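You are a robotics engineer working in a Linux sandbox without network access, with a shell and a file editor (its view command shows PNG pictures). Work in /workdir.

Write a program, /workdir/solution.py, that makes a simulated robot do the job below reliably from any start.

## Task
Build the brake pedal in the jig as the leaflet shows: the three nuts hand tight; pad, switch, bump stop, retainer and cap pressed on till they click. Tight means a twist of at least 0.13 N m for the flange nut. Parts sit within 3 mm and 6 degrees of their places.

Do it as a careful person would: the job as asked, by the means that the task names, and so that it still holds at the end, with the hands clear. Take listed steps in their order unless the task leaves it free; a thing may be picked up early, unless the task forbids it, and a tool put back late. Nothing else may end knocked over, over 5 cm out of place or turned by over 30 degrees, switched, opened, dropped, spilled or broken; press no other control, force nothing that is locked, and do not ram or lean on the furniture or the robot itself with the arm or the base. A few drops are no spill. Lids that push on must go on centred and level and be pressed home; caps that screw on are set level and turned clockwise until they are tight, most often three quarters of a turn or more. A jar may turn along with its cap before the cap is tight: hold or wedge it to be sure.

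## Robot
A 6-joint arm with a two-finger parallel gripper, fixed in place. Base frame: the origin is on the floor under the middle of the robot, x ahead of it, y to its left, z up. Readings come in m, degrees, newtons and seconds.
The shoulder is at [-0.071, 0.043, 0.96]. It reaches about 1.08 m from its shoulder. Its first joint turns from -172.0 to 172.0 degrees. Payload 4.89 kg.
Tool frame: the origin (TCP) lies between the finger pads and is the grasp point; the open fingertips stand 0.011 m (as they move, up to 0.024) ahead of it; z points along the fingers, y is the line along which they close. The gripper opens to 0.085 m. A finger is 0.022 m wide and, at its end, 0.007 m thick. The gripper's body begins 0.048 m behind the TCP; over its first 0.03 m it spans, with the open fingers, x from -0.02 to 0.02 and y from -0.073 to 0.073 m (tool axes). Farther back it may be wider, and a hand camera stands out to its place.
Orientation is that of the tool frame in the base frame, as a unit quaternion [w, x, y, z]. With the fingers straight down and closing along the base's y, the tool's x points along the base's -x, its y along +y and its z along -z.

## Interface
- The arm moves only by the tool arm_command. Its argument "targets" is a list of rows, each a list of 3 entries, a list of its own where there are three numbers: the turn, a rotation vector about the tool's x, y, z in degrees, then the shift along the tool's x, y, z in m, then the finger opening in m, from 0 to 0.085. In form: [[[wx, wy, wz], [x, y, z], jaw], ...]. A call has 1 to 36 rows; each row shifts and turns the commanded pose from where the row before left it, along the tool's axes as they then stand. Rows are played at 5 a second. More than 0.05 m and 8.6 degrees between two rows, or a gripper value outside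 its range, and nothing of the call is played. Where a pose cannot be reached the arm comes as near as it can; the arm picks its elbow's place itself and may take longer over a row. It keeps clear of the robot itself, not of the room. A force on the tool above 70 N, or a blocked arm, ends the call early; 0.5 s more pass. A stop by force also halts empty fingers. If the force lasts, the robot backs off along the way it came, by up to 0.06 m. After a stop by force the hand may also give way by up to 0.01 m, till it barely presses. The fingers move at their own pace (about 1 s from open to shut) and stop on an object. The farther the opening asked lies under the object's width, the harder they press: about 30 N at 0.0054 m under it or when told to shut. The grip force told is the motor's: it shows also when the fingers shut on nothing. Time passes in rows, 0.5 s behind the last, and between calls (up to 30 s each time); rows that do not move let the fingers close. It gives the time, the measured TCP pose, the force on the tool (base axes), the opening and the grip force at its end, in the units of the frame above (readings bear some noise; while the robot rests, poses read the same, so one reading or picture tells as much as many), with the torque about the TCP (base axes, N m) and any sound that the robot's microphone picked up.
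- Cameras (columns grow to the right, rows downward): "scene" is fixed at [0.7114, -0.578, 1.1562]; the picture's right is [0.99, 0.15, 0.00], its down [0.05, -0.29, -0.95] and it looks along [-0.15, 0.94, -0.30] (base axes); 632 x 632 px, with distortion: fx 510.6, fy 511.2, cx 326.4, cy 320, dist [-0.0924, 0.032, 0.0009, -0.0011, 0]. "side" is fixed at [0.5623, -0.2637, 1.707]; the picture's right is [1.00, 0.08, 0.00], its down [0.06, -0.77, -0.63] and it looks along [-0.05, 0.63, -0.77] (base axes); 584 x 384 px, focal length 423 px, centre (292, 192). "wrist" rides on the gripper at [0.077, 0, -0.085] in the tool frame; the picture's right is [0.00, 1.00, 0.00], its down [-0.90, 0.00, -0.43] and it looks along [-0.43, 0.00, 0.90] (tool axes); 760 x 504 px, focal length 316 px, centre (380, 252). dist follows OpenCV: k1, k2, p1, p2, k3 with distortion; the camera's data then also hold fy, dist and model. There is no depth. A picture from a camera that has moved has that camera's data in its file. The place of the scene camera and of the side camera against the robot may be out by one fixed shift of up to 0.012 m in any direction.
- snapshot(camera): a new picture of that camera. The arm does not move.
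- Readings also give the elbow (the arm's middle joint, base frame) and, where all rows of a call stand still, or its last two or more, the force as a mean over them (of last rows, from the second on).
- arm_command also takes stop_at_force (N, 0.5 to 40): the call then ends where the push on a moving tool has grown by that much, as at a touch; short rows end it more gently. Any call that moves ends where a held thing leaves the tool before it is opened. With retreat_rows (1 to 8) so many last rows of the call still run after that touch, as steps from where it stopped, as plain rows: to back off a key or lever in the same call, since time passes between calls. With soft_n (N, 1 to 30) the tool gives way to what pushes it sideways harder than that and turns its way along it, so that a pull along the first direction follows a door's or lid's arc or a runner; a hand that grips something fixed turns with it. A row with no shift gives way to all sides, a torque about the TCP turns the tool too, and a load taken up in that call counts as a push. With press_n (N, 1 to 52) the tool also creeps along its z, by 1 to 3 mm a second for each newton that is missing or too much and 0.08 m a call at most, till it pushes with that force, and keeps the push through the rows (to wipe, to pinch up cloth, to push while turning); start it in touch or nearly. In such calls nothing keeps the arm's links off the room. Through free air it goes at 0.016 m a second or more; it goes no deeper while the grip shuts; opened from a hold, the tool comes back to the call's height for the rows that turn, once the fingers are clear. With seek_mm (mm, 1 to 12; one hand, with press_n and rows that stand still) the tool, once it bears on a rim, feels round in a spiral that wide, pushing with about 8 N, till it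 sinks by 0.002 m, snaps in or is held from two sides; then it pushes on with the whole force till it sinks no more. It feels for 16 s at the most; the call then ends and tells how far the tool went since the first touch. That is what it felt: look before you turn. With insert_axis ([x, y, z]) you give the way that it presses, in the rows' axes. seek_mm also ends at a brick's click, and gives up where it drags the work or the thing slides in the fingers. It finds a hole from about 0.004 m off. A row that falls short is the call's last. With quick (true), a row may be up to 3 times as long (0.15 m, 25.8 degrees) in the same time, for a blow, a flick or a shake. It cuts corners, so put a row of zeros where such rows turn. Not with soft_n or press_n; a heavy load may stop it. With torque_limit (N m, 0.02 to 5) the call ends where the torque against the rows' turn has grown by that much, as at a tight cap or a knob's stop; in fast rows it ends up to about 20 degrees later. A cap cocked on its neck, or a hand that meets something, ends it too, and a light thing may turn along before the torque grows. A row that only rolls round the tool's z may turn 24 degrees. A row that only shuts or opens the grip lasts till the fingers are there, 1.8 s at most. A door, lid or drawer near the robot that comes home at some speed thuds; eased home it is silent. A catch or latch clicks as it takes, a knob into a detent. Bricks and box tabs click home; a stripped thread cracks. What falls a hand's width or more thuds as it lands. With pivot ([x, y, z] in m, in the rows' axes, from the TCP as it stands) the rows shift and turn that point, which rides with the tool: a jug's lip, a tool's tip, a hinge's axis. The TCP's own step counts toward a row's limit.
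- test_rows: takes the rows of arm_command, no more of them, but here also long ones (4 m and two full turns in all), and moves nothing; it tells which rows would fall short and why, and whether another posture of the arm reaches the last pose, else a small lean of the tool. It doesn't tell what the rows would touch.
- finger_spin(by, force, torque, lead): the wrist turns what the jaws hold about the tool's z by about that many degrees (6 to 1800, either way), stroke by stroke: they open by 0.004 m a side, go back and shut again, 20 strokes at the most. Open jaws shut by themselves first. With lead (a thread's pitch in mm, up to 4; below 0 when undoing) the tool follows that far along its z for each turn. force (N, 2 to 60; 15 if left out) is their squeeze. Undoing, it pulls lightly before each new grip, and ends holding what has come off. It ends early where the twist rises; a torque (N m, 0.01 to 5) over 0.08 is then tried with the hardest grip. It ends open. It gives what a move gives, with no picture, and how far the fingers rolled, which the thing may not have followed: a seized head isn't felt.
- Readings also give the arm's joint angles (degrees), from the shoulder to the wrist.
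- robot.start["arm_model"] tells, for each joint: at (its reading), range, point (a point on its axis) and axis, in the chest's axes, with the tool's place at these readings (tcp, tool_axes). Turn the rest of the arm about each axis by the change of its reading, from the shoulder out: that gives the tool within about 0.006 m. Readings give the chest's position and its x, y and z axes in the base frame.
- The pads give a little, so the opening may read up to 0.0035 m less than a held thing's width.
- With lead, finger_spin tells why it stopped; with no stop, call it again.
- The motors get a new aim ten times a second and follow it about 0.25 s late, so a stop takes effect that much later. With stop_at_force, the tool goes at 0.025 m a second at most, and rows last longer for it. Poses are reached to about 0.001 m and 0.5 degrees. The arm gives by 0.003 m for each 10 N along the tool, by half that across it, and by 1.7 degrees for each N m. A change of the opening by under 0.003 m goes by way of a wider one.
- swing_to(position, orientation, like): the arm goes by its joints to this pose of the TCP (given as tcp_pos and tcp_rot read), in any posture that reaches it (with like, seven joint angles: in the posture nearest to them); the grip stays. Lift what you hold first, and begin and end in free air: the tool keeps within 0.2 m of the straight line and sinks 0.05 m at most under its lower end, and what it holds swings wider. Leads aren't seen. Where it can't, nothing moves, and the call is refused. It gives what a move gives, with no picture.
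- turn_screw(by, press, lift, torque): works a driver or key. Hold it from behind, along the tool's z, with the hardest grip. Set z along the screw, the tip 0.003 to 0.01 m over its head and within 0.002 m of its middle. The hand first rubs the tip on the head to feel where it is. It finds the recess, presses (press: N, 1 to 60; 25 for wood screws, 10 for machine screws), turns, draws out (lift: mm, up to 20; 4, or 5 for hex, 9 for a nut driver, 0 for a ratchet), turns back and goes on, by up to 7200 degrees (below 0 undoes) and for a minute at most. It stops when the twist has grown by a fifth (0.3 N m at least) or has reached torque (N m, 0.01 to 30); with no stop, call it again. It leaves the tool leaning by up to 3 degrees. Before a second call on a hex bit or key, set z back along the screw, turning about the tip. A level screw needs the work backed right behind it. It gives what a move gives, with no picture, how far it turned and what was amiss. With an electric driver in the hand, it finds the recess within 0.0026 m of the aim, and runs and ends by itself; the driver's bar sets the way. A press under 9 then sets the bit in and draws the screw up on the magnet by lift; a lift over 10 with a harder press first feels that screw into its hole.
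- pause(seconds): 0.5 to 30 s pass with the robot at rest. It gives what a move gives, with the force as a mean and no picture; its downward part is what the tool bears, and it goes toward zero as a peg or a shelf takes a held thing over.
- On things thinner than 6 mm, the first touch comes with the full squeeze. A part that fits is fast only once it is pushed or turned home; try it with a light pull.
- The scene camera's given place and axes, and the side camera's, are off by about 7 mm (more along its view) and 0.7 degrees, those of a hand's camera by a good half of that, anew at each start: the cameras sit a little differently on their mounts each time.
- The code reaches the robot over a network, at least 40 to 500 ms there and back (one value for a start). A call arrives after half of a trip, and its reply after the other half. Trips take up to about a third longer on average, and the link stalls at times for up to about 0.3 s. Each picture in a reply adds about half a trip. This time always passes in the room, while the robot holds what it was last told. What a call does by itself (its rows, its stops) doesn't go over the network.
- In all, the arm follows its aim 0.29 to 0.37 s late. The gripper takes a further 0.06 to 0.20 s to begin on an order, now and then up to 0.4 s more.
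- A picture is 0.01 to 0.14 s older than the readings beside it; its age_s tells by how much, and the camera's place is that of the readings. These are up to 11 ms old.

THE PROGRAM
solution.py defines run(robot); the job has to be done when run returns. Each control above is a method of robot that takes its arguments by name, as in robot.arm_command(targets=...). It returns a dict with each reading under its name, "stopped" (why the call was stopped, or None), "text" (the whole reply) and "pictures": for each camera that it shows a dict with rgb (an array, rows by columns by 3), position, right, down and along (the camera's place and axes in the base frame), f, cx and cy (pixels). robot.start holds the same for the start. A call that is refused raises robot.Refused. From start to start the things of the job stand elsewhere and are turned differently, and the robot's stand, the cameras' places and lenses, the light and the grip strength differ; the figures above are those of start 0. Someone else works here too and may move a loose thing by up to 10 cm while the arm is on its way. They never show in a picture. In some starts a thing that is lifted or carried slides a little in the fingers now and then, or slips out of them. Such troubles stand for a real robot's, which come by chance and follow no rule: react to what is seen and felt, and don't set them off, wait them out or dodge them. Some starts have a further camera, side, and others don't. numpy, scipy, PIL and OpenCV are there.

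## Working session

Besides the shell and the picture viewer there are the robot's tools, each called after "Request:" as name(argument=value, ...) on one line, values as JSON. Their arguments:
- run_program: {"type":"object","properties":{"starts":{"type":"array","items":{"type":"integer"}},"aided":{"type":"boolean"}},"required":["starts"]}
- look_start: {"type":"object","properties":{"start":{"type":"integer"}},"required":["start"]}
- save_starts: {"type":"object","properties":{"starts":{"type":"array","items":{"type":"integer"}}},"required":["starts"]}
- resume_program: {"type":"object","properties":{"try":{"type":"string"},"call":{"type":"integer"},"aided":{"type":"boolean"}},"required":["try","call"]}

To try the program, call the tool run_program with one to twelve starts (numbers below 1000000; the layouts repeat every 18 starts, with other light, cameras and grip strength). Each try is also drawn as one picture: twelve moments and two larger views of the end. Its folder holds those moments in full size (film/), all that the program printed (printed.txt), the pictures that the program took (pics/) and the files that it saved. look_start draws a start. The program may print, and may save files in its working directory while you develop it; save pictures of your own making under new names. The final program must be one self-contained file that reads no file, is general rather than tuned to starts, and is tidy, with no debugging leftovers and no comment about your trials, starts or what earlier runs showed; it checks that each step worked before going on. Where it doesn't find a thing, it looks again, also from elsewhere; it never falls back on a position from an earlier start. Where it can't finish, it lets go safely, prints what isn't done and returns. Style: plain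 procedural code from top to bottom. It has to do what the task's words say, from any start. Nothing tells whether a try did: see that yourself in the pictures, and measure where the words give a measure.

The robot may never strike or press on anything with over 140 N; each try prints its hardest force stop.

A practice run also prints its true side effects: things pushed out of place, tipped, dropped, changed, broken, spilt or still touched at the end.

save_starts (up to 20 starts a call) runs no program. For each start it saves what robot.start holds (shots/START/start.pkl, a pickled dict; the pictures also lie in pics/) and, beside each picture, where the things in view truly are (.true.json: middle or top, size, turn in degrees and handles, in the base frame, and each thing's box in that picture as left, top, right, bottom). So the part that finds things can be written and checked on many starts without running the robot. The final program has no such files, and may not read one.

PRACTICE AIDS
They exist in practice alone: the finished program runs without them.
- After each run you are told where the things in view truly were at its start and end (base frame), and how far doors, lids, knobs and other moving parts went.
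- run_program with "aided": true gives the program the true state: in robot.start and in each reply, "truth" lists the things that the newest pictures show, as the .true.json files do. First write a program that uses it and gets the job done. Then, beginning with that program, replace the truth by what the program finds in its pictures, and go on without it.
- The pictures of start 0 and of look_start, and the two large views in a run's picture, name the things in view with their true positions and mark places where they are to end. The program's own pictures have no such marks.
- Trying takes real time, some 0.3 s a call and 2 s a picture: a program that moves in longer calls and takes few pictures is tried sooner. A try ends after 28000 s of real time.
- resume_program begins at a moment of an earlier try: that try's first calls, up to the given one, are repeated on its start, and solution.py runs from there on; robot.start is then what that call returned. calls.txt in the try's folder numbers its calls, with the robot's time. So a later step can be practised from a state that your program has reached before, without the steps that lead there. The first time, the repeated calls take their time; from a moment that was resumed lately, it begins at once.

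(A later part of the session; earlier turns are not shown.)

```bash
cd /workdir/dev; wc -l p*.py t_*.py
```

```text
    14 p00_head.py
   215 p01_geom.py
    94 p02_models.py
   190 p03_vision.py
   166 p04_motion.py
    77 p05_find.py
   185 p06_parts.py
   101 p07_room.py
   289 p08_handle.py
   247 p09_survey.py
   196 p10_insert.py
   217 p11_build.py
    17 pad1.py
    11 pad2.py
    22 t_a.py
    20 t_b.py
    17 t_c.py
    32 t_d.py
    39 t_dev.py
    17 t_drop.py
    42 t_e.py
    20 t_f.py
    14 t_final.py
    10 t_first.py
    26 t_g.py
    16 t_survey.py
  2294 total
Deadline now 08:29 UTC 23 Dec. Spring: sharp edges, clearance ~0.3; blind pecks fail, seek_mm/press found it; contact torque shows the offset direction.
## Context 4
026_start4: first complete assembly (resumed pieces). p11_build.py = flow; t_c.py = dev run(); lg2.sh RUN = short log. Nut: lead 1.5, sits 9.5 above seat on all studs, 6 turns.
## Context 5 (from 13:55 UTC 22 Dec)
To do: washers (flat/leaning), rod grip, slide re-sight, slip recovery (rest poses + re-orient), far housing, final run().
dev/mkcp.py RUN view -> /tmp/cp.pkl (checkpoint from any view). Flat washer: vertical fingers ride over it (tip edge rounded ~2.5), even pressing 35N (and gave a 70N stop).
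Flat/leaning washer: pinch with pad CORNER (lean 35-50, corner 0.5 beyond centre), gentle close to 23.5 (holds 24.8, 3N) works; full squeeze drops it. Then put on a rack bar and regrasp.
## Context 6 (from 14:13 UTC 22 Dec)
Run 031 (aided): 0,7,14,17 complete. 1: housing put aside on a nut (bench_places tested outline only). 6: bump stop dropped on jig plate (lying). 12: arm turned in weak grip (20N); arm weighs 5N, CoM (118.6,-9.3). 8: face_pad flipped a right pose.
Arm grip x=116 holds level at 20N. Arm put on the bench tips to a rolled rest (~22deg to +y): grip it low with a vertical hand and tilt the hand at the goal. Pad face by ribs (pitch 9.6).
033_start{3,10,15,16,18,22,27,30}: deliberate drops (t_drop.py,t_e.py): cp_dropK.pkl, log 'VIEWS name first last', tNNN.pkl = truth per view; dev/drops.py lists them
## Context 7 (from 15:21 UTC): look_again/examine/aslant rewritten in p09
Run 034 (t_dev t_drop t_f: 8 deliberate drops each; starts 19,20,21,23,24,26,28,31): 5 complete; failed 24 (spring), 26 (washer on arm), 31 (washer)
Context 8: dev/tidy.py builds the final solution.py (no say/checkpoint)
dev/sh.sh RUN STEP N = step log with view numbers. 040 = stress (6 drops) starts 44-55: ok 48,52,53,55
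```

```bash
cd /workdir/dev; cat p00_head.py p01_geom.py p02_models.py
```

```text
"""Builds the brake pedal in its jig, step by step as the leaflet shows.

Everything is found with the hand camera, by fitting the edges of solid models to its pictures.
Lengths are in mm and angles in degrees; a pose is a 4 x 4 matrix in the robot's base frame.
"""
import re
from itertools import islice, product
from types import SimpleNamespace

import cv2
import numpy as np
from scipy import ndimage, optimize
from scipy.spatial.transform import Rotation


# ---------------------------------------------------------------- poses

def pose(x=0.0, y=0.0, z=0.0, yaw=0.0):
    c, s = np.cos(np.radians(yaw)), np.sin(np.radians(yaw))
    return np.array([[c, -s, 0, x], [s, c, 0, y], [0, 0, 1, z], [0, 0, 0, 1.0]])


def twist(six):
    """The pose made of a shift (first three numbers) and a rotation vector (last three)."""
    result = np.eye(4)
    result[:3, :3] = cv2.Rodrigues(np.radians(np.array(six[3:], float)))[0]
    result[:3, 3] = six[:3]
    return result


def untwist(frame):
    return np.r_[frame[:3, 3], Rotation.from_matrix(frame[:3, :3]).as_rotvec(degrees=True)]


def inv(frame):
    return np.linalg.inv(frame)


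def apply(frame, points):
    return np.asarray(points, float) @ frame[:3, :3].T + frame[:3, 3]


def yaw_of(frame):
    return np.degrees(np.arctan2(frame[1, 0], frame[0, 0]))


def tilt_of(frame):
    return np.degrees(np.arccos(np.clip(frame[2, 2], -1, 1)))


def wrap(angle, period=360.0):
    return (angle + period / 2) % period - period / 2


def gap(a, b):
    """The level distance between two poses."""
    return np.hypot(*(a[:2, 3] - b[:2, 3]))


def turn_between(a, b):
    return np.linalg.norm(untwist(inv(a) @ b)[3:])


ALONG_Y = twist([0, 0, 0, -90, 0, 0])     # lays a solid's axis along y
UPRIGHT = twist([0, 0, 0, 90, 0, 0])      # stands an outline up in the x-z plane


# ---------------------------------------------------------------- solids and their edges

GRAIN = 0.2      # cell size of the rasters that tell a solid's inside
SPACING = 1.5    # distance between the points that stand for an edge


def circle(x, y, radius, count=None):
    count = count or int(np.clip(4 * radius, 16, 56))
    angles = (np.arange(count) + 0.5) * 2 * np.pi / count
    return np.c_[x + radius * np.cos(angles), y + radius * np.sin(angles)]


def rectangle(x0, x1, y0, y1, rounding=0.0):
    if not rounding:
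        return np.array([(x0, y0), (x1, y0), (x1, y1), (x0, y1)], float)
    centres = [(x1 - rounding, y1 - rounding), (x0 + rounding, y1 - rounding),
               (x0 + rounding, y0 + rounding), (x1 - rounding, y0 + rounding)]
    angles = np.radians(np.arange(0, 91, 22.5))
    return np.vstack([np.c_[np.cos(angles + k * np.pi / 2), np.sin(angles + k * np.pi / 2)] * rounding + centre
                      for k, centre in enumerate(centres)])


def line_points(a, b, spacing=SPACING):
    """Rows of (point, direction) along a straight edge."""
    a, b = np.asarray(a, float), np.asarray(b, float)
    length = np.linalg.norm(b - a)
    count = max(1, int(length / spacing + 0.37))
    shares = (np.arange(count)[:, None] + 0.5) / count
    return np.hstack([a + shares * (b - a), np.tile((b - a) / length, (count, 1))])


def loop_points(loop, z, spacing=SPACING):
    return np.vstack([line_points([*a, z], [*b, z], spacing) for a, b in zip(loop, np.roll(loop, -1, 0))])


def raster(loops):
    """The inside of an outline with holes, a little shrunk so that no edge hides itself."""
    corner = loops[0].min(0) - 1
    width, height = ((loops[0].max(0) + 1 - corner) / GRAIN).astype(int) + 1
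    cells = np.zeros((height, width), np.uint8)
    cv2.fillPoly(cells, [np.round((loop - corner) / GRAIN * 16).astype(np.int32) for loop in loops], 1, shift=4)
    return corner, cv2.erode(cells, np.ones((3, 3), np.uint8)).astype(bool)


def make_solid(at, profile, edges, loops, low, high):
    return SimpleNamespace(at=at, profile=profile, edges=np.vstack(edges), outline=loops[0], cells=raster(loops),
                           low=low, high=high, centre=apply(at, (low + high) / 2), size=np.linalg.norm(high - low) / 2)


def slab(outline, z0, z1, holes=(), at=np.eye(4), spacing=SPACING):
    """An outline with round holes (x, y, radius), drawn up from z0 to z1."""
    outline = np.asarray(outline, float)
    loops = [outline] + [circle(*hole) for hole in holes]
    edges = [loop_points(loop, z, spacing) for loop in loops for z in (z0, z1)]
    before, after = outline - np.roll(outline, 1, 0), np.roll(outline, -1, 0) - outline
    straight = (before * after).sum(1) / np.linalg.norm(before, axis=1) / np.linalg.norm(after, axis=1)
    edges += [line_points([*p, z0], [*p, z1], spacing) for p in outline[straight < 0.8]]
    return make_solid(at, None, edges, loops, np.r_[outline.min(0), z0], np.r_[outline.max(0), z1])


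def box(x0, x1, y0, y1, z0, z1, **options):
    return slab(rectangle(x0, x1, y0, y1), z0, z1, **options)


def turned(profile, at=np.eye(4)):
    """A solid of revolution about z, from its closed profile of (radius, z) corners."""
    profile = np.asarray(profile, float)
    edges = [loop_points(circle(0, 0, radius), z, 9) for radius, z in profile if radius > 0]
    outer, (z0, z1) = profile[:, 0].max(), (profile[:, 1].min(), profile[:, 1].max())
    solid_axis = np.c_[np.where(profile[:, 0] > 0, profile[:, 0], -1), profile[:, 1]]
    return make_solid(at, profile, edges, [solid_axis], np.array([-outer, -outer, z0]), np.array([outer, outer, z1]))


def tube(inner, outer, z0, z1, at=np.eye(4)):
    return turned([(inner, z0), (outer, z0), (outer, z1), (inner, z1)], at)


def pin(radius, z0, z1, tip_radius, tip_length, at=np.eye(4)):
    return turned([(0, z0), (radius, z0), (radius, z1 - tip_length), (tip_radius, z1), (0, z1)], at)


def thimble(radius, height, top_radius, taper, bore, depth):
    return turned([(bore, 0), (radius, 0), (radius, height - taper), (top_radius, height), (0, height), (0, depth),
                   (bore, depth)])


def wire(a, b, radius):
    """A straight length of round wire, of which only the outline shows."""
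    at, length = pose(*a), np.linalg.norm(np.subtract(b, a))
    at[:3, :3] = Rotation.align_vectors([np.subtract(b, a)], [[0, 0, 1]])[0].as_matrix()
    return SimpleNamespace(**{**vars(tube(0, radius, 0, length, at)), "edges": line_points([0, 0, 0], [0, 0, length])})


def coil(radius, thickness, z0, z1, first, last):
    """A helix of wire from one angle to another: its end turns, and a plain wall between them."""
    def point(angle):
        return apply(pose(yaw=angle), [1.01 * radius, 0, z0 + (z1 - z0) * (angle - first) / (last - first)])

    wall = tube(radius - 0.4 * thickness, radius + 0.45 * thickness, z0 + thickness, z1 - thickness)
    wall.edges = np.vstack([loop_points(circle(0, 0, radius), z, 9) for z in (z0 + 1.5 * thickness, z1 - 1.5 * thickness)])
    angles = np.r_[first + np.arange(0, 360, 30), last - np.arange(30, 361, 30)]
    return [wall] + [wire(point(angle), point(angle + 30), thickness / 2) for angle in angles]


def outline_points(solid, eye):
    """The lines along which a solid of revolution turns away from the eye (in the solid's frame)."""
    lines = []
    distance, bearing = np.hypot(eye[0], eye[1]), np.arctan2(eye[1], eye[0])
    for (r0, z0), (r1, z1) in zip(solid.profile, np.roll(solid.profile, -1, 0)):
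        if z1 - z0 < 1 or min(r0, r1) <= 0:
            continue
        cosine = (r0 + (r1 - r0) * (eye[2] - z0) / (z1 - z0)) / max(distance, 1e-6)
        if abs(cosine) < 0.95:
            for angle in (bearing + np.arccos(cosine), bearing - np.arccos(cosine)):
                c, s = np.cos(angle), np.sin(angle)
                lines.append(line_points([r0 * c, r0 * s, z0], [r1 * c, r1 * s, z1]))
    return lines


def edge_points(solids, eye):
    """All edge points of a model and their directions, as seen from the eye (in the model's frame)."""
    points, directions = [], []
    for solid in solids:
        rows = [solid.edges]
        if solid.profile is not None:
            rows += outline_points(solid, apply(inv(solid.at), eye))
        rows = np.vstack(rows)
        points.append(apply(solid.at, rows[:, :3]))
        directions.append(rows[:, 3:] @ solid.at[:3, :3].T)
    return np.vstack(points), np.vstack(directions)


def hidden(points, eye, things):
    """Which points lie behind any of the things, each a pair of (solids, pose)."""
    result = np.zeros(len(points), bool)
    steps = (np.arange(20) + 0.5) / 20
    if not len(points):
        return result
    middle = points.mean(0)
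    size, sight = np.linalg.norm(points - middle, axis=1).max(), eye - middle
    for solids, frame in things:
        for solid in solids:
            centre = apply(frame, solid.centre) - middle
            if np.linalg.norm(centre - np.clip(centre @ sight / (sight @ sight), 0, 1) * sight) > size + solid.size:
                continue
            back = inv(frame @ solid.at)
            start = apply(back, points)
            ray = apply(back, eye) - start + 1e-9
            a, b = (solid.low + 0.15 - start) / ray, (solid.high - 0.15 - start) / ray
            enter, leave = np.maximum(np.minimum(a, b).max(1), 0), np.minimum(np.maximum(a, b).min(1), 1)
            k = np.flatnonzero((enter < leave) & ~result)
            if not len(k):
                continue
            shares = enter[k, None] + (leave - enter)[k, None] * steps
            inner = start[k, None] + ray[k, None] * shares[..., None]
            if solid.profile is not None:
                inner = np.dstack([np.hypot(inner[..., 0], inner[..., 1]), inner[..., 2]])
            corner, cells = solid.cells
            index = np.clip(np.round((inner[..., :2] - corner) / GRAIN), 0, np.array(cells.shape[::-1]) - 1).astype(int)
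            result[k] = cells[index[..., 1], index[..., 0]].any(1)
    return result


# ---------------------------------------------------------------- the jig and the parts
# Each model stands on z = 0 and is turned as in the finished pedal, whose x runs along the arm.

PIVOT, LEFT_STUD, RIGHT_STUD = (0, 0), (-40, 39), (88, 39)
PEG, BLADE, ARM_PIN = (37, -23.1), (83.1, -37), (50, 0)
JIG_PINS = [(-37, -35), (27, 41.1)]
RAIL_TOP = 22

JIG = ([box(-68.4, 298.7, -69.1, 83.5, 0, 12, spacing=4), box(213.7, 279, -58, -31.2, 12, 31.8, spacing=2.5)]
       + [box(x - 13.3, x + 13.3, -46.5, 60.4, 12, 21.6, spacing=3) for x in (-36.9, 27.2, 87.2)]
       + [pin(4, RAIL_TOP, 33, 2.6, 4, pose(*at)) for at in JIG_PINS]
       + [pin(7.9, 12, 61.8, 5, 6.5, pose(137, y)) for y in (-21.9, 20.2)]
       + [tube(2.5, 5, 11.5, 12.2, pose(x, y)) for x in (-60, 291) for y in (-59, 74)])

HOUSING = ([slab(rectangle(-55, 105, -52.8, 61.3, 8), 0, 6, [(*at, 4.35) for at in JIG_PINS], spacing=2.5),
            slab([(-54.6, 0), (104.8, 0), (104.8, 59.6), (55.4, 59.6), (55.4, 29), (44.3, 29), (44.3, 59.6),
                  (-54.6, 59.6)], -68, -61.3, at=UPRIGHT, spacing=2.5),
            turned([(0, 6), (5.9, 6), (5.9, 59.7), (4.8, 61), (4.8, 90.1), (4.05, 90.9), (0, 90.9)]),
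            pin(3.8, 6, 21, 2, 2.5, pose(*PEG)),
            slab([(-3, 6), (3, 6), (3, 14.5), (1.3, 19), (-1.3, 19), (-3, 14.5)], -6, 6, at=pose(*BLADE) @ UPRIGHT)]
           + [turned([(0, 6), (4.8, 6), (4.8, 60.7), (4.8, 81.3), (4.05, 82), (0, 82)], pose(*at))
              for at in (LEFT_STUD, RIGHT_STUD)]
           + [tube(3.2, 6.6, 61, 68.3, pose(x, 0, 33.2) @ ALONG_Y) for x in (-37.3, 87)]
           + [slab([(37.5, 6), (61.3, 6), (61.3, 39.8)], -1.4, 1.4, at=pose(x, 0, 0, 90) @ UPRIGHT, spacing=3)
              for x in (-15.6, 70.7)])

ARM_OUTLINE = [(12, -10), (60, -11.7), (120, -10.3), (150, -11.4), (180, -18.7), (210, -29.1), (256, -38.7),
               (256, -24.4), (210, -10.7), (180, 1), (150, 9.4), (120, 11.6), (60, 11.8), (12, 10.3)]
ARM = [tube(9.35, 14.9, 0, 25.7), slab(ARM_OUTLINE, 8.8, 17, spacing=3), pin(4, 17, 36.8, 2.4, 2.6, pose(*ARM_PIN)),
       slab([(-44, 0), (-40, 0), (-40, 42), (-41.3, 46), (-42.7, 46), (-44, 42)], 216.3, 277.2,
            at=pose(yaw=90) @ UPRIGHT, spacing=2.5),
       box(233, 256, -40, -34, 8.8, 15)]

ROD = [tube(4.45, 9.8, 0, 9.8), pin(3.95, 9, 100, 3.4, 0.6, pose(z=4.9) @ ALONG_Y),
       slab(circle(0, 0, 5.7, 6), 24.3, 30.3, at=pose(z=4.9) @ ALONG_Y)]

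SPRING = (coil(10.7, 2.1, 1.2, 12.6, 90, 1485) + [wire((0, 10.7, 1.2), (59, 10.7, 1.2), 1.05)]
          + [wire(*apply(pose(yaw=45), [(10.7, 0, 12.6), (10.7, 61, 12.6)]), 1.05)])

COVER = [slab(rectangle(-54.9, 105, -18.9, 59, 8), 0, 5.6, [(*at, 5.5) for at in (PIVOT, LEFT_STUD, RIGHT_STUD)],
              spacing=2.5),
         box(1.3, 46.4, 33.8, 44.7, 5.6, 20.5)]

PAD = [slab([(-33.8, -7.6), (33.8, -7.6), (33.8, 8.4), (24.3, 8.4), (24.3, 0), (-24.3, 0), (-24.3, 8.4), (-33.8, 8.4)],
            0, 46.5),
       box(-33.8, 33.8, -7.6, 8.4, 46.5, 48.7)]
RIB_PITCH = 9.6

SWITCH = [box(-10, 10, -13, 13, 0, 29.6), box(-6.4, 6.4, -23, -13, 11, 24.3),
          pin(3.4, 13, 22.9, 2.8, 0.7, pose(z=18.8) @ ALONG_Y)]

LOWER_BUSH = [turned([(6.2, 0), (13, 0), (13, 4), (9, 4), (9, 13.5), (7.8, 16), (6.2, 16)])]
UPPER_BUSH = [turned([(6.2, 0), (7.8, 0), (9, 2.5), (9, 12), (13, 12), (13, 16), (6.2, 16)])]
WASHER = [tube(6.5, 12.9, 0, 2)]
SPACER = [tube(5.4, 8.4, 0, 55)]
SLEEVE = [tube(6.3, 8.95, 0, 15)]
BUMP_STOP = [thimble(7.95, 27.8, 5.1, 3.2, 4.3, 16)]
RETAINER = [thimble(8.95, 12.9, 7.6, 1.4, 4.4, 10.5)]
CAP = [thimble(7.95, 13, 5.05, 3.1, 5.2, 9.5)]
NUT = [tube(5.2, 10.9, 0, 1.5), slab(circle(0, 0, 9.65, 6), 1.5, 11.7, [(0, 0, 5.3)])]

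BARS, RACK_FLOOR, BAR_TOP = (-29, 29), 4, 12
RACK = [box(-49.7, 49.7, -21.7, 21.7, 0, 3.2, spacing=2.5)] + [box(x - 4, x + 4, -22, 22, 3.2, 11.5) for x in BARS]
LEAFLET = [box(-210, 210, 0, 297, -3, 0, at=twist([0, 0, 5, 60, 0, 0]), spacing=5)]


# ---------------------------------------------------------------- the hand

CAMERA = pose(77, 0, -85) @ twist([0, 0, 0, 0, -25.48, 0]) @ pose(yaw=90)    # in the tool's frame
DOWN = twist([0, 0, 0, 0, 180, 0])                                           # fingers down, closing along y


def tip_reach(jaw):
    """How far the fingertips stand ahead of the TCP: they swing on links."""
    return np.sqrt(57.5 ** 2 - (jaw / 2 - 5.7) ** 2) - 33.3


def hand_blocks(jaw):
    """The hand as blocks (x0, x1, y0, y1, z0, z1) in the tool's frame; the first two are the finger pads."""
    half, tip = jaw / 2, tip_reach(jaw)
    knuckle = half + 25.5
    finger = [(-11, 11, half, half + 7, tip - 37.5, tip),
              (-7.5, 7.5, half + 7, half + 13.5, tip - 38, tip - 3),
              (-13.5, 13.5, half + 1, half + 15, tip - 50, tip - 37.5),
              (-13.5, 13.5, half + 15, knuckle + 6, tip - 58, tip - 43),
              (-19.5, 19.5, min(half, 6), half + 15, -75, tip - 56),
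              (-13.5, 13.5, half + 15, knuckle + 16, tip - 70, tip - 56),
              (-13.5, 13.5, half + 15, max(knuckle + 16, 66), -90, tip - 70)]
    fingers = [(x0, x1, *sorted((side * y0, side * y1)), z0, z1) for x0, x1, y0, y1, z0, z1 in finger for side in (1, -1)]
    body = [(-20, 20, -20, 20, -80, -48), (-38, 38, -42, 42, -150, -70), (-45, 45, -45, 45, -300, -150),
            (40, 102, -16, 16, -125, -74), (-62, -38, -20, 20, -120, -72)]
    return np.array(fingers + body, float)
```

```bash
cd /workdir/dev; cat p03_vision.py p04_motion.py
```

```text
# ---------------------------------------------------------------- pictures

UNIT = 2 ** 14    # a view keeps its layers as 16-bit numbers, in which this stands for 1


def picture_pose(picture):
    frame = np.eye(4)
    frame[:3, :3] = Rotation.from_matrix(np.c_[picture["right"], picture["down"], picture["along"]]).as_matrix()
    frame[:3, 3] = np.array(picture["position"]) * 1000
    return frame


def bench_colour(rgb, smooth):
    """The colour of the light grey, smooth ground in the clear part of a picture."""
    colours = rgb[:270][smooth[:270]].astype(float)
    grey = colours[np.ptp(colours, axis=1) <= max(0.22, np.percentile(np.ptp(colours, axis=1) / (colours.max(1) + 1), 30))
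                   * (colours.max(1) + 1)]
    return np.median(grey[grey.sum(1) >= 0.6 * np.percentile(grey.sum(1), 75)], 0)


def make_view(picture, tool, mount, jaw):
    """A picture of the hand camera, with what is needed to lay models over it."""
    image = cv2.GaussianBlur(np.sqrt(picture["rgb"].astype(np.float32) * 255), (0, 0), 0.6)
    dx, dy = (cv2.Sobel(image, cv2.CV_32F, *order) / 8 for order in ((1, 0), (0, 1)))
    strength = np.sqrt((dx * dx + dy * dy).mean(2))
    grain = max(1.0, 1.5 * float(np.percentile(strength, 35)))
    # Edge directions as doubled angles, so that clutter cancels out; all clear edges count alike.
    field = np.dstack([(dx * dx - dy * dy).mean(2), (2 * dx * dy).mean(2)])
    field /= (strength ** 2 + (3 * grain) ** 2)[..., None]
    return SimpleNamespace(rgb=picture["rgb"], image=(image * (UNIT / 256)).astype(np.int16),
                           field=(field * UNIT).astype(np.int16), strength=strength.astype(np.float16), grain=grain,
                           bench=bench_colour(picture["rgb"], strength < 2 * grain), tool=tool, camera=tool @ mount,
                           jaw=jaw, f=picture["f"], centre=np.array([picture["cx"], picture["cy"]]))


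def project(view, points):
    local = apply(inv(view.camera), points)
    return local[..., :2] / np.maximum(local[..., 2:], 1) * view.f + view.centre


def ground(view, pixels, z):
    """Where the rays through these pixels meet the level z."""
    pixels = np.asarray(pixels, float)
    rays = np.concatenate([(pixels - view.centre) / view.f, np.ones_like(pixels[..., :1])], -1) @ view.camera[:3, :3].T
    return view.camera[:3, 3] + rays * (z - view.camera[2, 3]) / np.minimum(rays[..., 2:], -1e-3)


def in_sight(view, points):
    """Which points lie inside the picture and are not behind the hand."""
    pixels = project(view, points)
    inside = ((pixels > 3) & (pixels < np.array(view.rgb.shape[1::-1]) - 4)).all(1)
    start, eye = apply(inv(view.tool), points).T[:, None], (inv(view.tool) @ view.camera)[:3, 3, None, None]
    blocks = hand_blocks(view.jaw)[:-2].T[..., None]
    margins = np.where(np.arange(blocks.shape[1]) < 2, 0.5, 2.0)[:, None]
    a, b = (blocks[0::2] - margins - start) / (eye - start), (blocks[1::2] + margins - start) / (eye - start)
    return inside & (np.maximum(np.minimum(a, b).max(0), 0) >= np.minimum(np.maximum(a, b).min(0), 1)).all(0)


def sample(image, pixels):
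    pixels = np.asarray(pixels, np.float32)
    return cv2.remap(image, pixels[..., 0], pixels[..., 1], cv2.INTER_LINEAR)


def shades(view, pixels):
    """The smoothed picture at these pixels."""
    return sample(view.image, pixels) * np.float32(256 / UNIT)


def silhouette(view, things):
    """The part of the picture that these things cover, each a pair of (solids, pose)."""
    mask = np.zeros(view.rgb.shape[:2], np.uint8)
    for solids, frame in things:
        for solid in solids:
            points = apply(frame @ solid.at, solid.edges[:, :3])
            points = points[apply(inv(view.camera), points)[:, 2] > 10]
            if len(points):
                cv2.fillConvexPoly(mask, cv2.convexHull(np.round(project(view, points)).astype(np.int32)), 1)
    return mask


def seen_edges(view, solids, frame, others=()):
    """The model's edge points that this view shows: in space, in the picture, and their normals there."""
    eye = view.camera[:3, 3]
    points, directions = edge_points(solids, apply(inv(frame), eye))
    points, directions = apply(frame, points), directions @ frame[:3, :3].T
    rays = (points - eye) / np.linalg.norm(points - eye, axis=1, keepdims=True)
    keep = (np.abs((rays * directions).sum(1)) < 0.97) & in_sight(view, points)
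    keep[keep] = ~hidden(points[keep], eye, [(solids, frame), *others])
    points, directions = points[keep], directions[keep]
    pixels = project(view, points)
    normals = (project(view, points + 0.1 * directions) - pixels)[:, ::-1] * [1, -1]
    return points, pixels, normals / np.linalg.norm(normals, axis=1, keepdims=True)


def edges_across(view, pixels, normals, width):
    """The picture's edges along each normal: how far off they are, and a weight for each."""
    steps = np.arange(-width - 1, width + 1.01, 0.5)
    line = pixels[:, None] + normals[:, None] * steps[:, None]
    beside = (normals[:, ::-1] * [1, -1])[:, None]
    profile = sum(shades(view, line + k * beside) for k in (-1, 0, 1)) / 3
    slope = np.sqrt(((profile[:, 2:] - profile[:, :-2]) ** 2).mean(2))
    slope = ndimage.convolve1d(slope, [0.25, 0.5, 0.25], axis=1)
    left, middle, right = slope[:, :-2], slope[:, 1:-1], slope[:, 2:]
    offsets = steps[2:-2] + np.clip(0.25 * (left - right) / np.minimum(left - 2 * middle + right, -1e-6), -0.5, 0.5)
    weights = np.clip((middle - 1.5 * view.grain) / (7 * view.grain), 0, 1) * (1 + middle / 60)
    return offsets, np.where((middle >= left) & (middle > right), weights, 0)


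def edge_motion(view, points, normals, about):
    """How far each edge point moves along its normal in the picture for each of the six moves of a frame."""
    local = apply(inv(view.camera), points)
    pull = np.c_[normals, -(normals * local[:, :2]).sum(1) / local[:, 2]] * view.f / local[:, 2:]
    pull = pull @ view.camera[:3, :3].T @ about[:3, :3]
    return np.hstack([pull, np.radians(np.cross(apply(inv(about), points), pull))])


def best_step(motion, offsets, weights, stiffness, drawn_to, blur):
    """The change of the unknowns that brings the model's edges onto those of the picture."""
    step = np.zeros(motion.shape[1])
    for _ in range(6):
        match = weights * np.exp(-0.5 * ((offsets - (motion @ step)[:, None]) / blur) ** 2)
        match /= match.sum(1, keepdims=True) + 0.3
        normal = motion.T @ (motion * match.sum(1)[:, None]) + np.diag(stiffness)
        step = np.linalg.solve(normal, motion.T @ (match * offsets).sum(1) + stiffness * drawn_to)
    return step


def agreement(views, solids, frame, others=()):
    """How well the model's edges lie on edges of the pictures (0 to 1), and how many of them show."""
    scores = [np.zeros(0)]
    for view in views:
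        _, pixels, normals = seen_edges(view, solids, frame, others)
        if len(pixels):
            offsets, weights = edges_across(view, pixels, normals, 2)
            field = sample(view.field, pixels[None])[0] / UNIT
            aligned = field[:, 0] * (normals[:, 0] ** 2 - normals[:, 1] ** 2) + 2 * field[:, 1] * normals.prod(1)
            aligned = np.clip(aligned / (np.linalg.norm(field, axis=1) + 1e-3), 0, 1)
            scores.append((np.minimum(2 * weights, 1) * np.exp(-0.5 * (offsets / 0.9) ** 2)).max(1) * aligned)
    scores = np.concatenate(scores)
    return float(scores.sum() / max(len(scores), 25)), len(scores)


def fit(views, solids, frame, spread, others=(), about=None, blurs=(2.5, 1.5, 1.0, 0.7)):
    """Moves a model onto the pictures' edges. spread tells how far it may be off in each move of `about`."""
    about = pose(*frame[:3, 3]) if about is None else about
    stiffness = 4 / np.maximum(np.array(spread, float), 1e-3) ** 2
    moved = np.zeros(6)
    result = frame
    for blur in blurs:
        rows = []
        for view in views:
            points, pixels, normals = seen_edges(view, solids, result, others)
            if len(points):
                rows.append((edge_motion(view, points, normals, about @ twist(moved)),
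                             *edges_across(view, pixels, normals, round(2 + 2.5 * blur))))
        if not rows:
            break
        step = best_step(*map(np.vstack, zip(*rows)), stiffness, -moved, blur)
        moved = untwist(twist(moved) @ twist(step))
        result = about @ twist(moved) @ inv(about) @ frame
    return result


def scan(view, solids, frame, radius, yaws=(0,), others=(), about=(0, 0, 0)):
    """Slides the model level within the radius, at each of these turns about a point of it, to where it fits best."""
    centre = apply(frame, about)
    pixel = np.linalg.norm(centre - view.camera[:3, 3]) / view.f
    step = max(1.5 * pixel, radius / 20)
    field = cv2.GaussianBlur(view.field / np.float32(UNIT), (0, 0), 0.6 * step / pixel)
    shifts = np.mgrid[-20:21, -20:21].reshape(2, -1).T * step
    shifts = shifts[np.hypot(*shifts.T) <= radius]
    lens = np.array([[view.f, 0, 0], [0, view.f, 0], [*view.centre, 1]])
    slides = (shifts @ view.camera[:2, :3] @ lens).T.astype(np.float32)[..., None]
    best, best_score = frame, -1.0
    for yaw in yaws:
        trial = pose(*centre, yaw) @ pose(*-centre) @ frame
        points, _, normals = seen_edges(view, solids, trial, others)
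        if len(points) < 10:
            continue
        thinned = slice(None, None, len(points) // 200 + 1)
        points, normals = points[thinned], normals[thinned]
        u, v, w = (apply(inv(view.camera), points) @ lens).T.astype(np.float32)[:, None] + slides
        found = cv2.remap(field, u / w, v / w, cv2.INTER_LINEAR)
        wanted = np.c_[normals[:, 0] ** 2 - normals[:, 1] ** 2, 2 * normals.prod(1)].astype(np.float32)
        scores = found.reshape(len(shifts), -1) @ wanted.ravel() / (len(points) + 10)
        if scores.max() > best_score:
            best, best_score = pose(*shifts[scores.argmax()]) @ trial, float(scores.max())
    return best



# ---------------------------------------------------------------- moving the arm

SHOULDER = np.array([60.0, 0.0, 960.0])    # where the arm's first two axes meet
OPEN = 85.0


class Trouble(Exception):
    """A step did not go as it should."""


class Mishap(Trouble):
    """A move was cut short; the step can be begun anew."""


class Slipped(Mishap):
    """The carried part has left the fingers."""


def arm_posture(tool):
    """For a tool pose: the first joint's angle, the wrist's roll, the arm's stretch and the wrist's three joints."""
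    centre = tool[:3, 3] - 242 * tool[:3, 2]
    x, y, _ = centre - SHOULDER
    swing = np.arctan2(y, x) - np.arcsin(134 / max(np.hypot(x, y), 135))
    side = np.array([-np.sin(swing), np.cos(swing), 0])
    link = np.cross(tool[:3, 2], side)
    link /= np.linalg.norm(link)
    joints = np.array([centre, centre - 100 * link, centre - 100 * link - 134 * side])
    roll = np.degrees(np.arctan2(link @ tool[:3, 1], -link @ tool[:3, 0]))
    return np.degrees(swing), roll, np.linalg.norm(joints[2] - SHOULDER), joints


def reachable(tool):
    _, roll, stretch, _ = arm_posture(tool)
    return abs(roll) < 168 and 200 < stretch < 805


def outward(point):
    """The level direction from the arm's foot to a point."""
    return np.r_[point[:2] - SHOULDER[:2], 0] / np.hypot(*(point[:2] - SHOULDER[:2]))


def turned_about(point, turn):
    return pose(*point) @ twist([0, 0, 0, *turn]) @ pose(*-np.asarray(point))


def leaned_into_reach(tool, point):
    """The tool pose, leaned outward about the point as far as the arm needs."""
    for lean in range(0, 60, 3):
        leaned = turned_about(point, lean * np.cross(outward(point), [0, 0, 1])) @ tool
        if arm_posture(leaned)[2] < 795:
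            break
    return leaned


def to_polar(tool):
    """A tool pose as radius, bearing, height, lean (two numbers) and a yaw that never crosses the wrist's stop."""
    x, y, _ = tool[:3, 3] - SHOULDER
    axis = np.cross((tool @ DOWN)[2, :3], [0, 0, 1])
    lean = axis / max(np.linalg.norm(axis), 1e-9) * tilt_of(tool @ DOWN)
    swing, roll, _, _ = arm_posture(tool)
    yaw = yaw_of(tool @ DOWN @ twist([0, 0, 0, *-lean]))
    return np.array([np.hypot(x, y), np.arctan2(y, x), tool[2, 3], *lean[:2], swing - roll + wrap(yaw - swing + roll)])


def from_polar(polar):
    radius, bearing, z, lean_x, lean_y, yaw = polar
    x, y = SHOULDER[:2] + radius * np.array([np.cos(bearing), np.sin(bearing)])
    return pose(x, y, z, yaw) @ twist([0, 0, 0, lean_x, lean_y, 0]) @ DOWN


def path(start, goal, step=45.0):
    """Tool poses from start to goal, each one row from the last, setting off and arriving gently."""
    a, b = to_polar(start), to_polar(goal)
    change = b - a
    length = np.linalg.norm([change[0], change[1] * max(a[0], b[0]), change[2]])
    count = int(np.ceil(max(length / step, (np.hypot(*change[3:5]) + abs(change[5])) / min(8.0, step / 4), 1)))
    speeds = np.ones(count) if count < 3 else np.r_[0.3, 0.7, np.ones(count - 1), 0.7, 0.3]
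    return [from_polar(a + change * share) for share in np.cumsum(speeds) / speeds.sum()]


def take_reading(rig, reply):
    w, x, y, z = reply["tcp_rot"]
    rig.tool = np.eye(4)
    rig.tool[:3, :3] = Rotation.from_quat([x, y, z, w]).as_matrix()
    rig.tool[:3, 3] = np.array(reply["tcp_pos"]) * 1000
    rig.width = reply["grip_width"] * 1000
    rig.force = np.array(reply["wrist_force"])
    rig.reply = reply
    rig.heard += re.findall("snap|pop|crack|thud", str(reply.get("heard")))
    return reply


def check_hold(rig):
    """Raises Slipped if the fingers have lost their load."""
    if rig.reply["grip_force"] < 1:
        take_reading(rig, rig.robot.pause(seconds=1.5))
    if rig.reply["grip_force"] < 1 or rig.width < 0.6 * rig.grip.width:
        raise Slipped(f"the {rig.carried.name} slipped out of the fingers")


def play(rig, frames, **options):
    """Moves the tool through these poses; gives the reason if that was cut short."""
    steps = [untwist(inv(a) @ b) for a, b in zip([rig.tool, *frames], frames)]
    rows = [[step[3:].tolist(), (step[:3] / 1000).tolist(), rig.jaw / 1000] for step in steps]
    for first in range(0, len(rows), 36):
        stopped = take_reading(rig, rig.robot.arm_command(targets=rows[first:first + 36], **options))["stopped"]
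        if rig.carried:
            check_hold(rig)
        if stopped:
            return stopped
    return None


def move(rig, *goals, step=45.0):
    """A free move through the goals. It is taken up again after the stop that tells of a lost load."""
    for _ in range(3):
        frames = []
        for goal in goals:
            frames += path(frames[-1] if frames else rig.tool, goal, step)
        stopped = play(rig, frames)
        if "left the tool" not in str(stopped):
            break
    if stopped:
        raise Mishap(f"a free move was stopped: {stopped}")


def settle(rig, goal, within=0.5, point=(0, 0, 0)):
    """Works the tool onto the goal, and above all a point that rides with it, as closely as the arm allows."""
    for _ in range(6):
        off = apply(goal, point) - apply(rig.tool, point)
        if np.hypot(*rig.force[:2]) > 4:
            break
        if turn_between(rig.tool, goal) > 0.5:
            move(rig, goal)
        elif np.hypot(*off[:2]) > within or abs(off[2]) > max(within, 0.7):
            move(rig, pose(*off) @ rig.tool)
        else:
            break


def set_jaw(rig, opening):
    rig.jaw = float(np.clip(opening, 0, OPEN))
    play(rig, [rig.tool])


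def look(rig):
    """A new view of the hand camera."""
    picture = rig.robot.snapshot(camera="wrist")["pictures"]["wrist"]
    return make_view(picture, pose(*rig.bias) @ picture_pose(picture) @ inv(CAMERA), rig.mount, rig.width)


def looking_at(point, yaw, distance, lean=(0, 0)):
    """The tool pose in which the camera has the point in the clear part of its picture."""
    tool = twist([*point, *lean, 0]) @ pose(yaw=yaw) @ DOWN @ pose(0.15 * distance - 77, 0, 85 - distance)
    return leaned_into_reach(tool, np.asarray(point, float))


def make_rig(robot):
    """The record of the robot's state and of all that it knows about the bench."""
    rig = SimpleNamespace(robot=robot, mount=CAMERA, jaw=OPEN, parts=[], carried=None, held=None, heard=[],
                          surveys=0)
    take_reading(rig, robot.start)
    rig.bias = (rig.tool - picture_pose(robot.start["pictures"]["wrist"]) @ inv(CAMERA))[:3, 3]
    return rig
```

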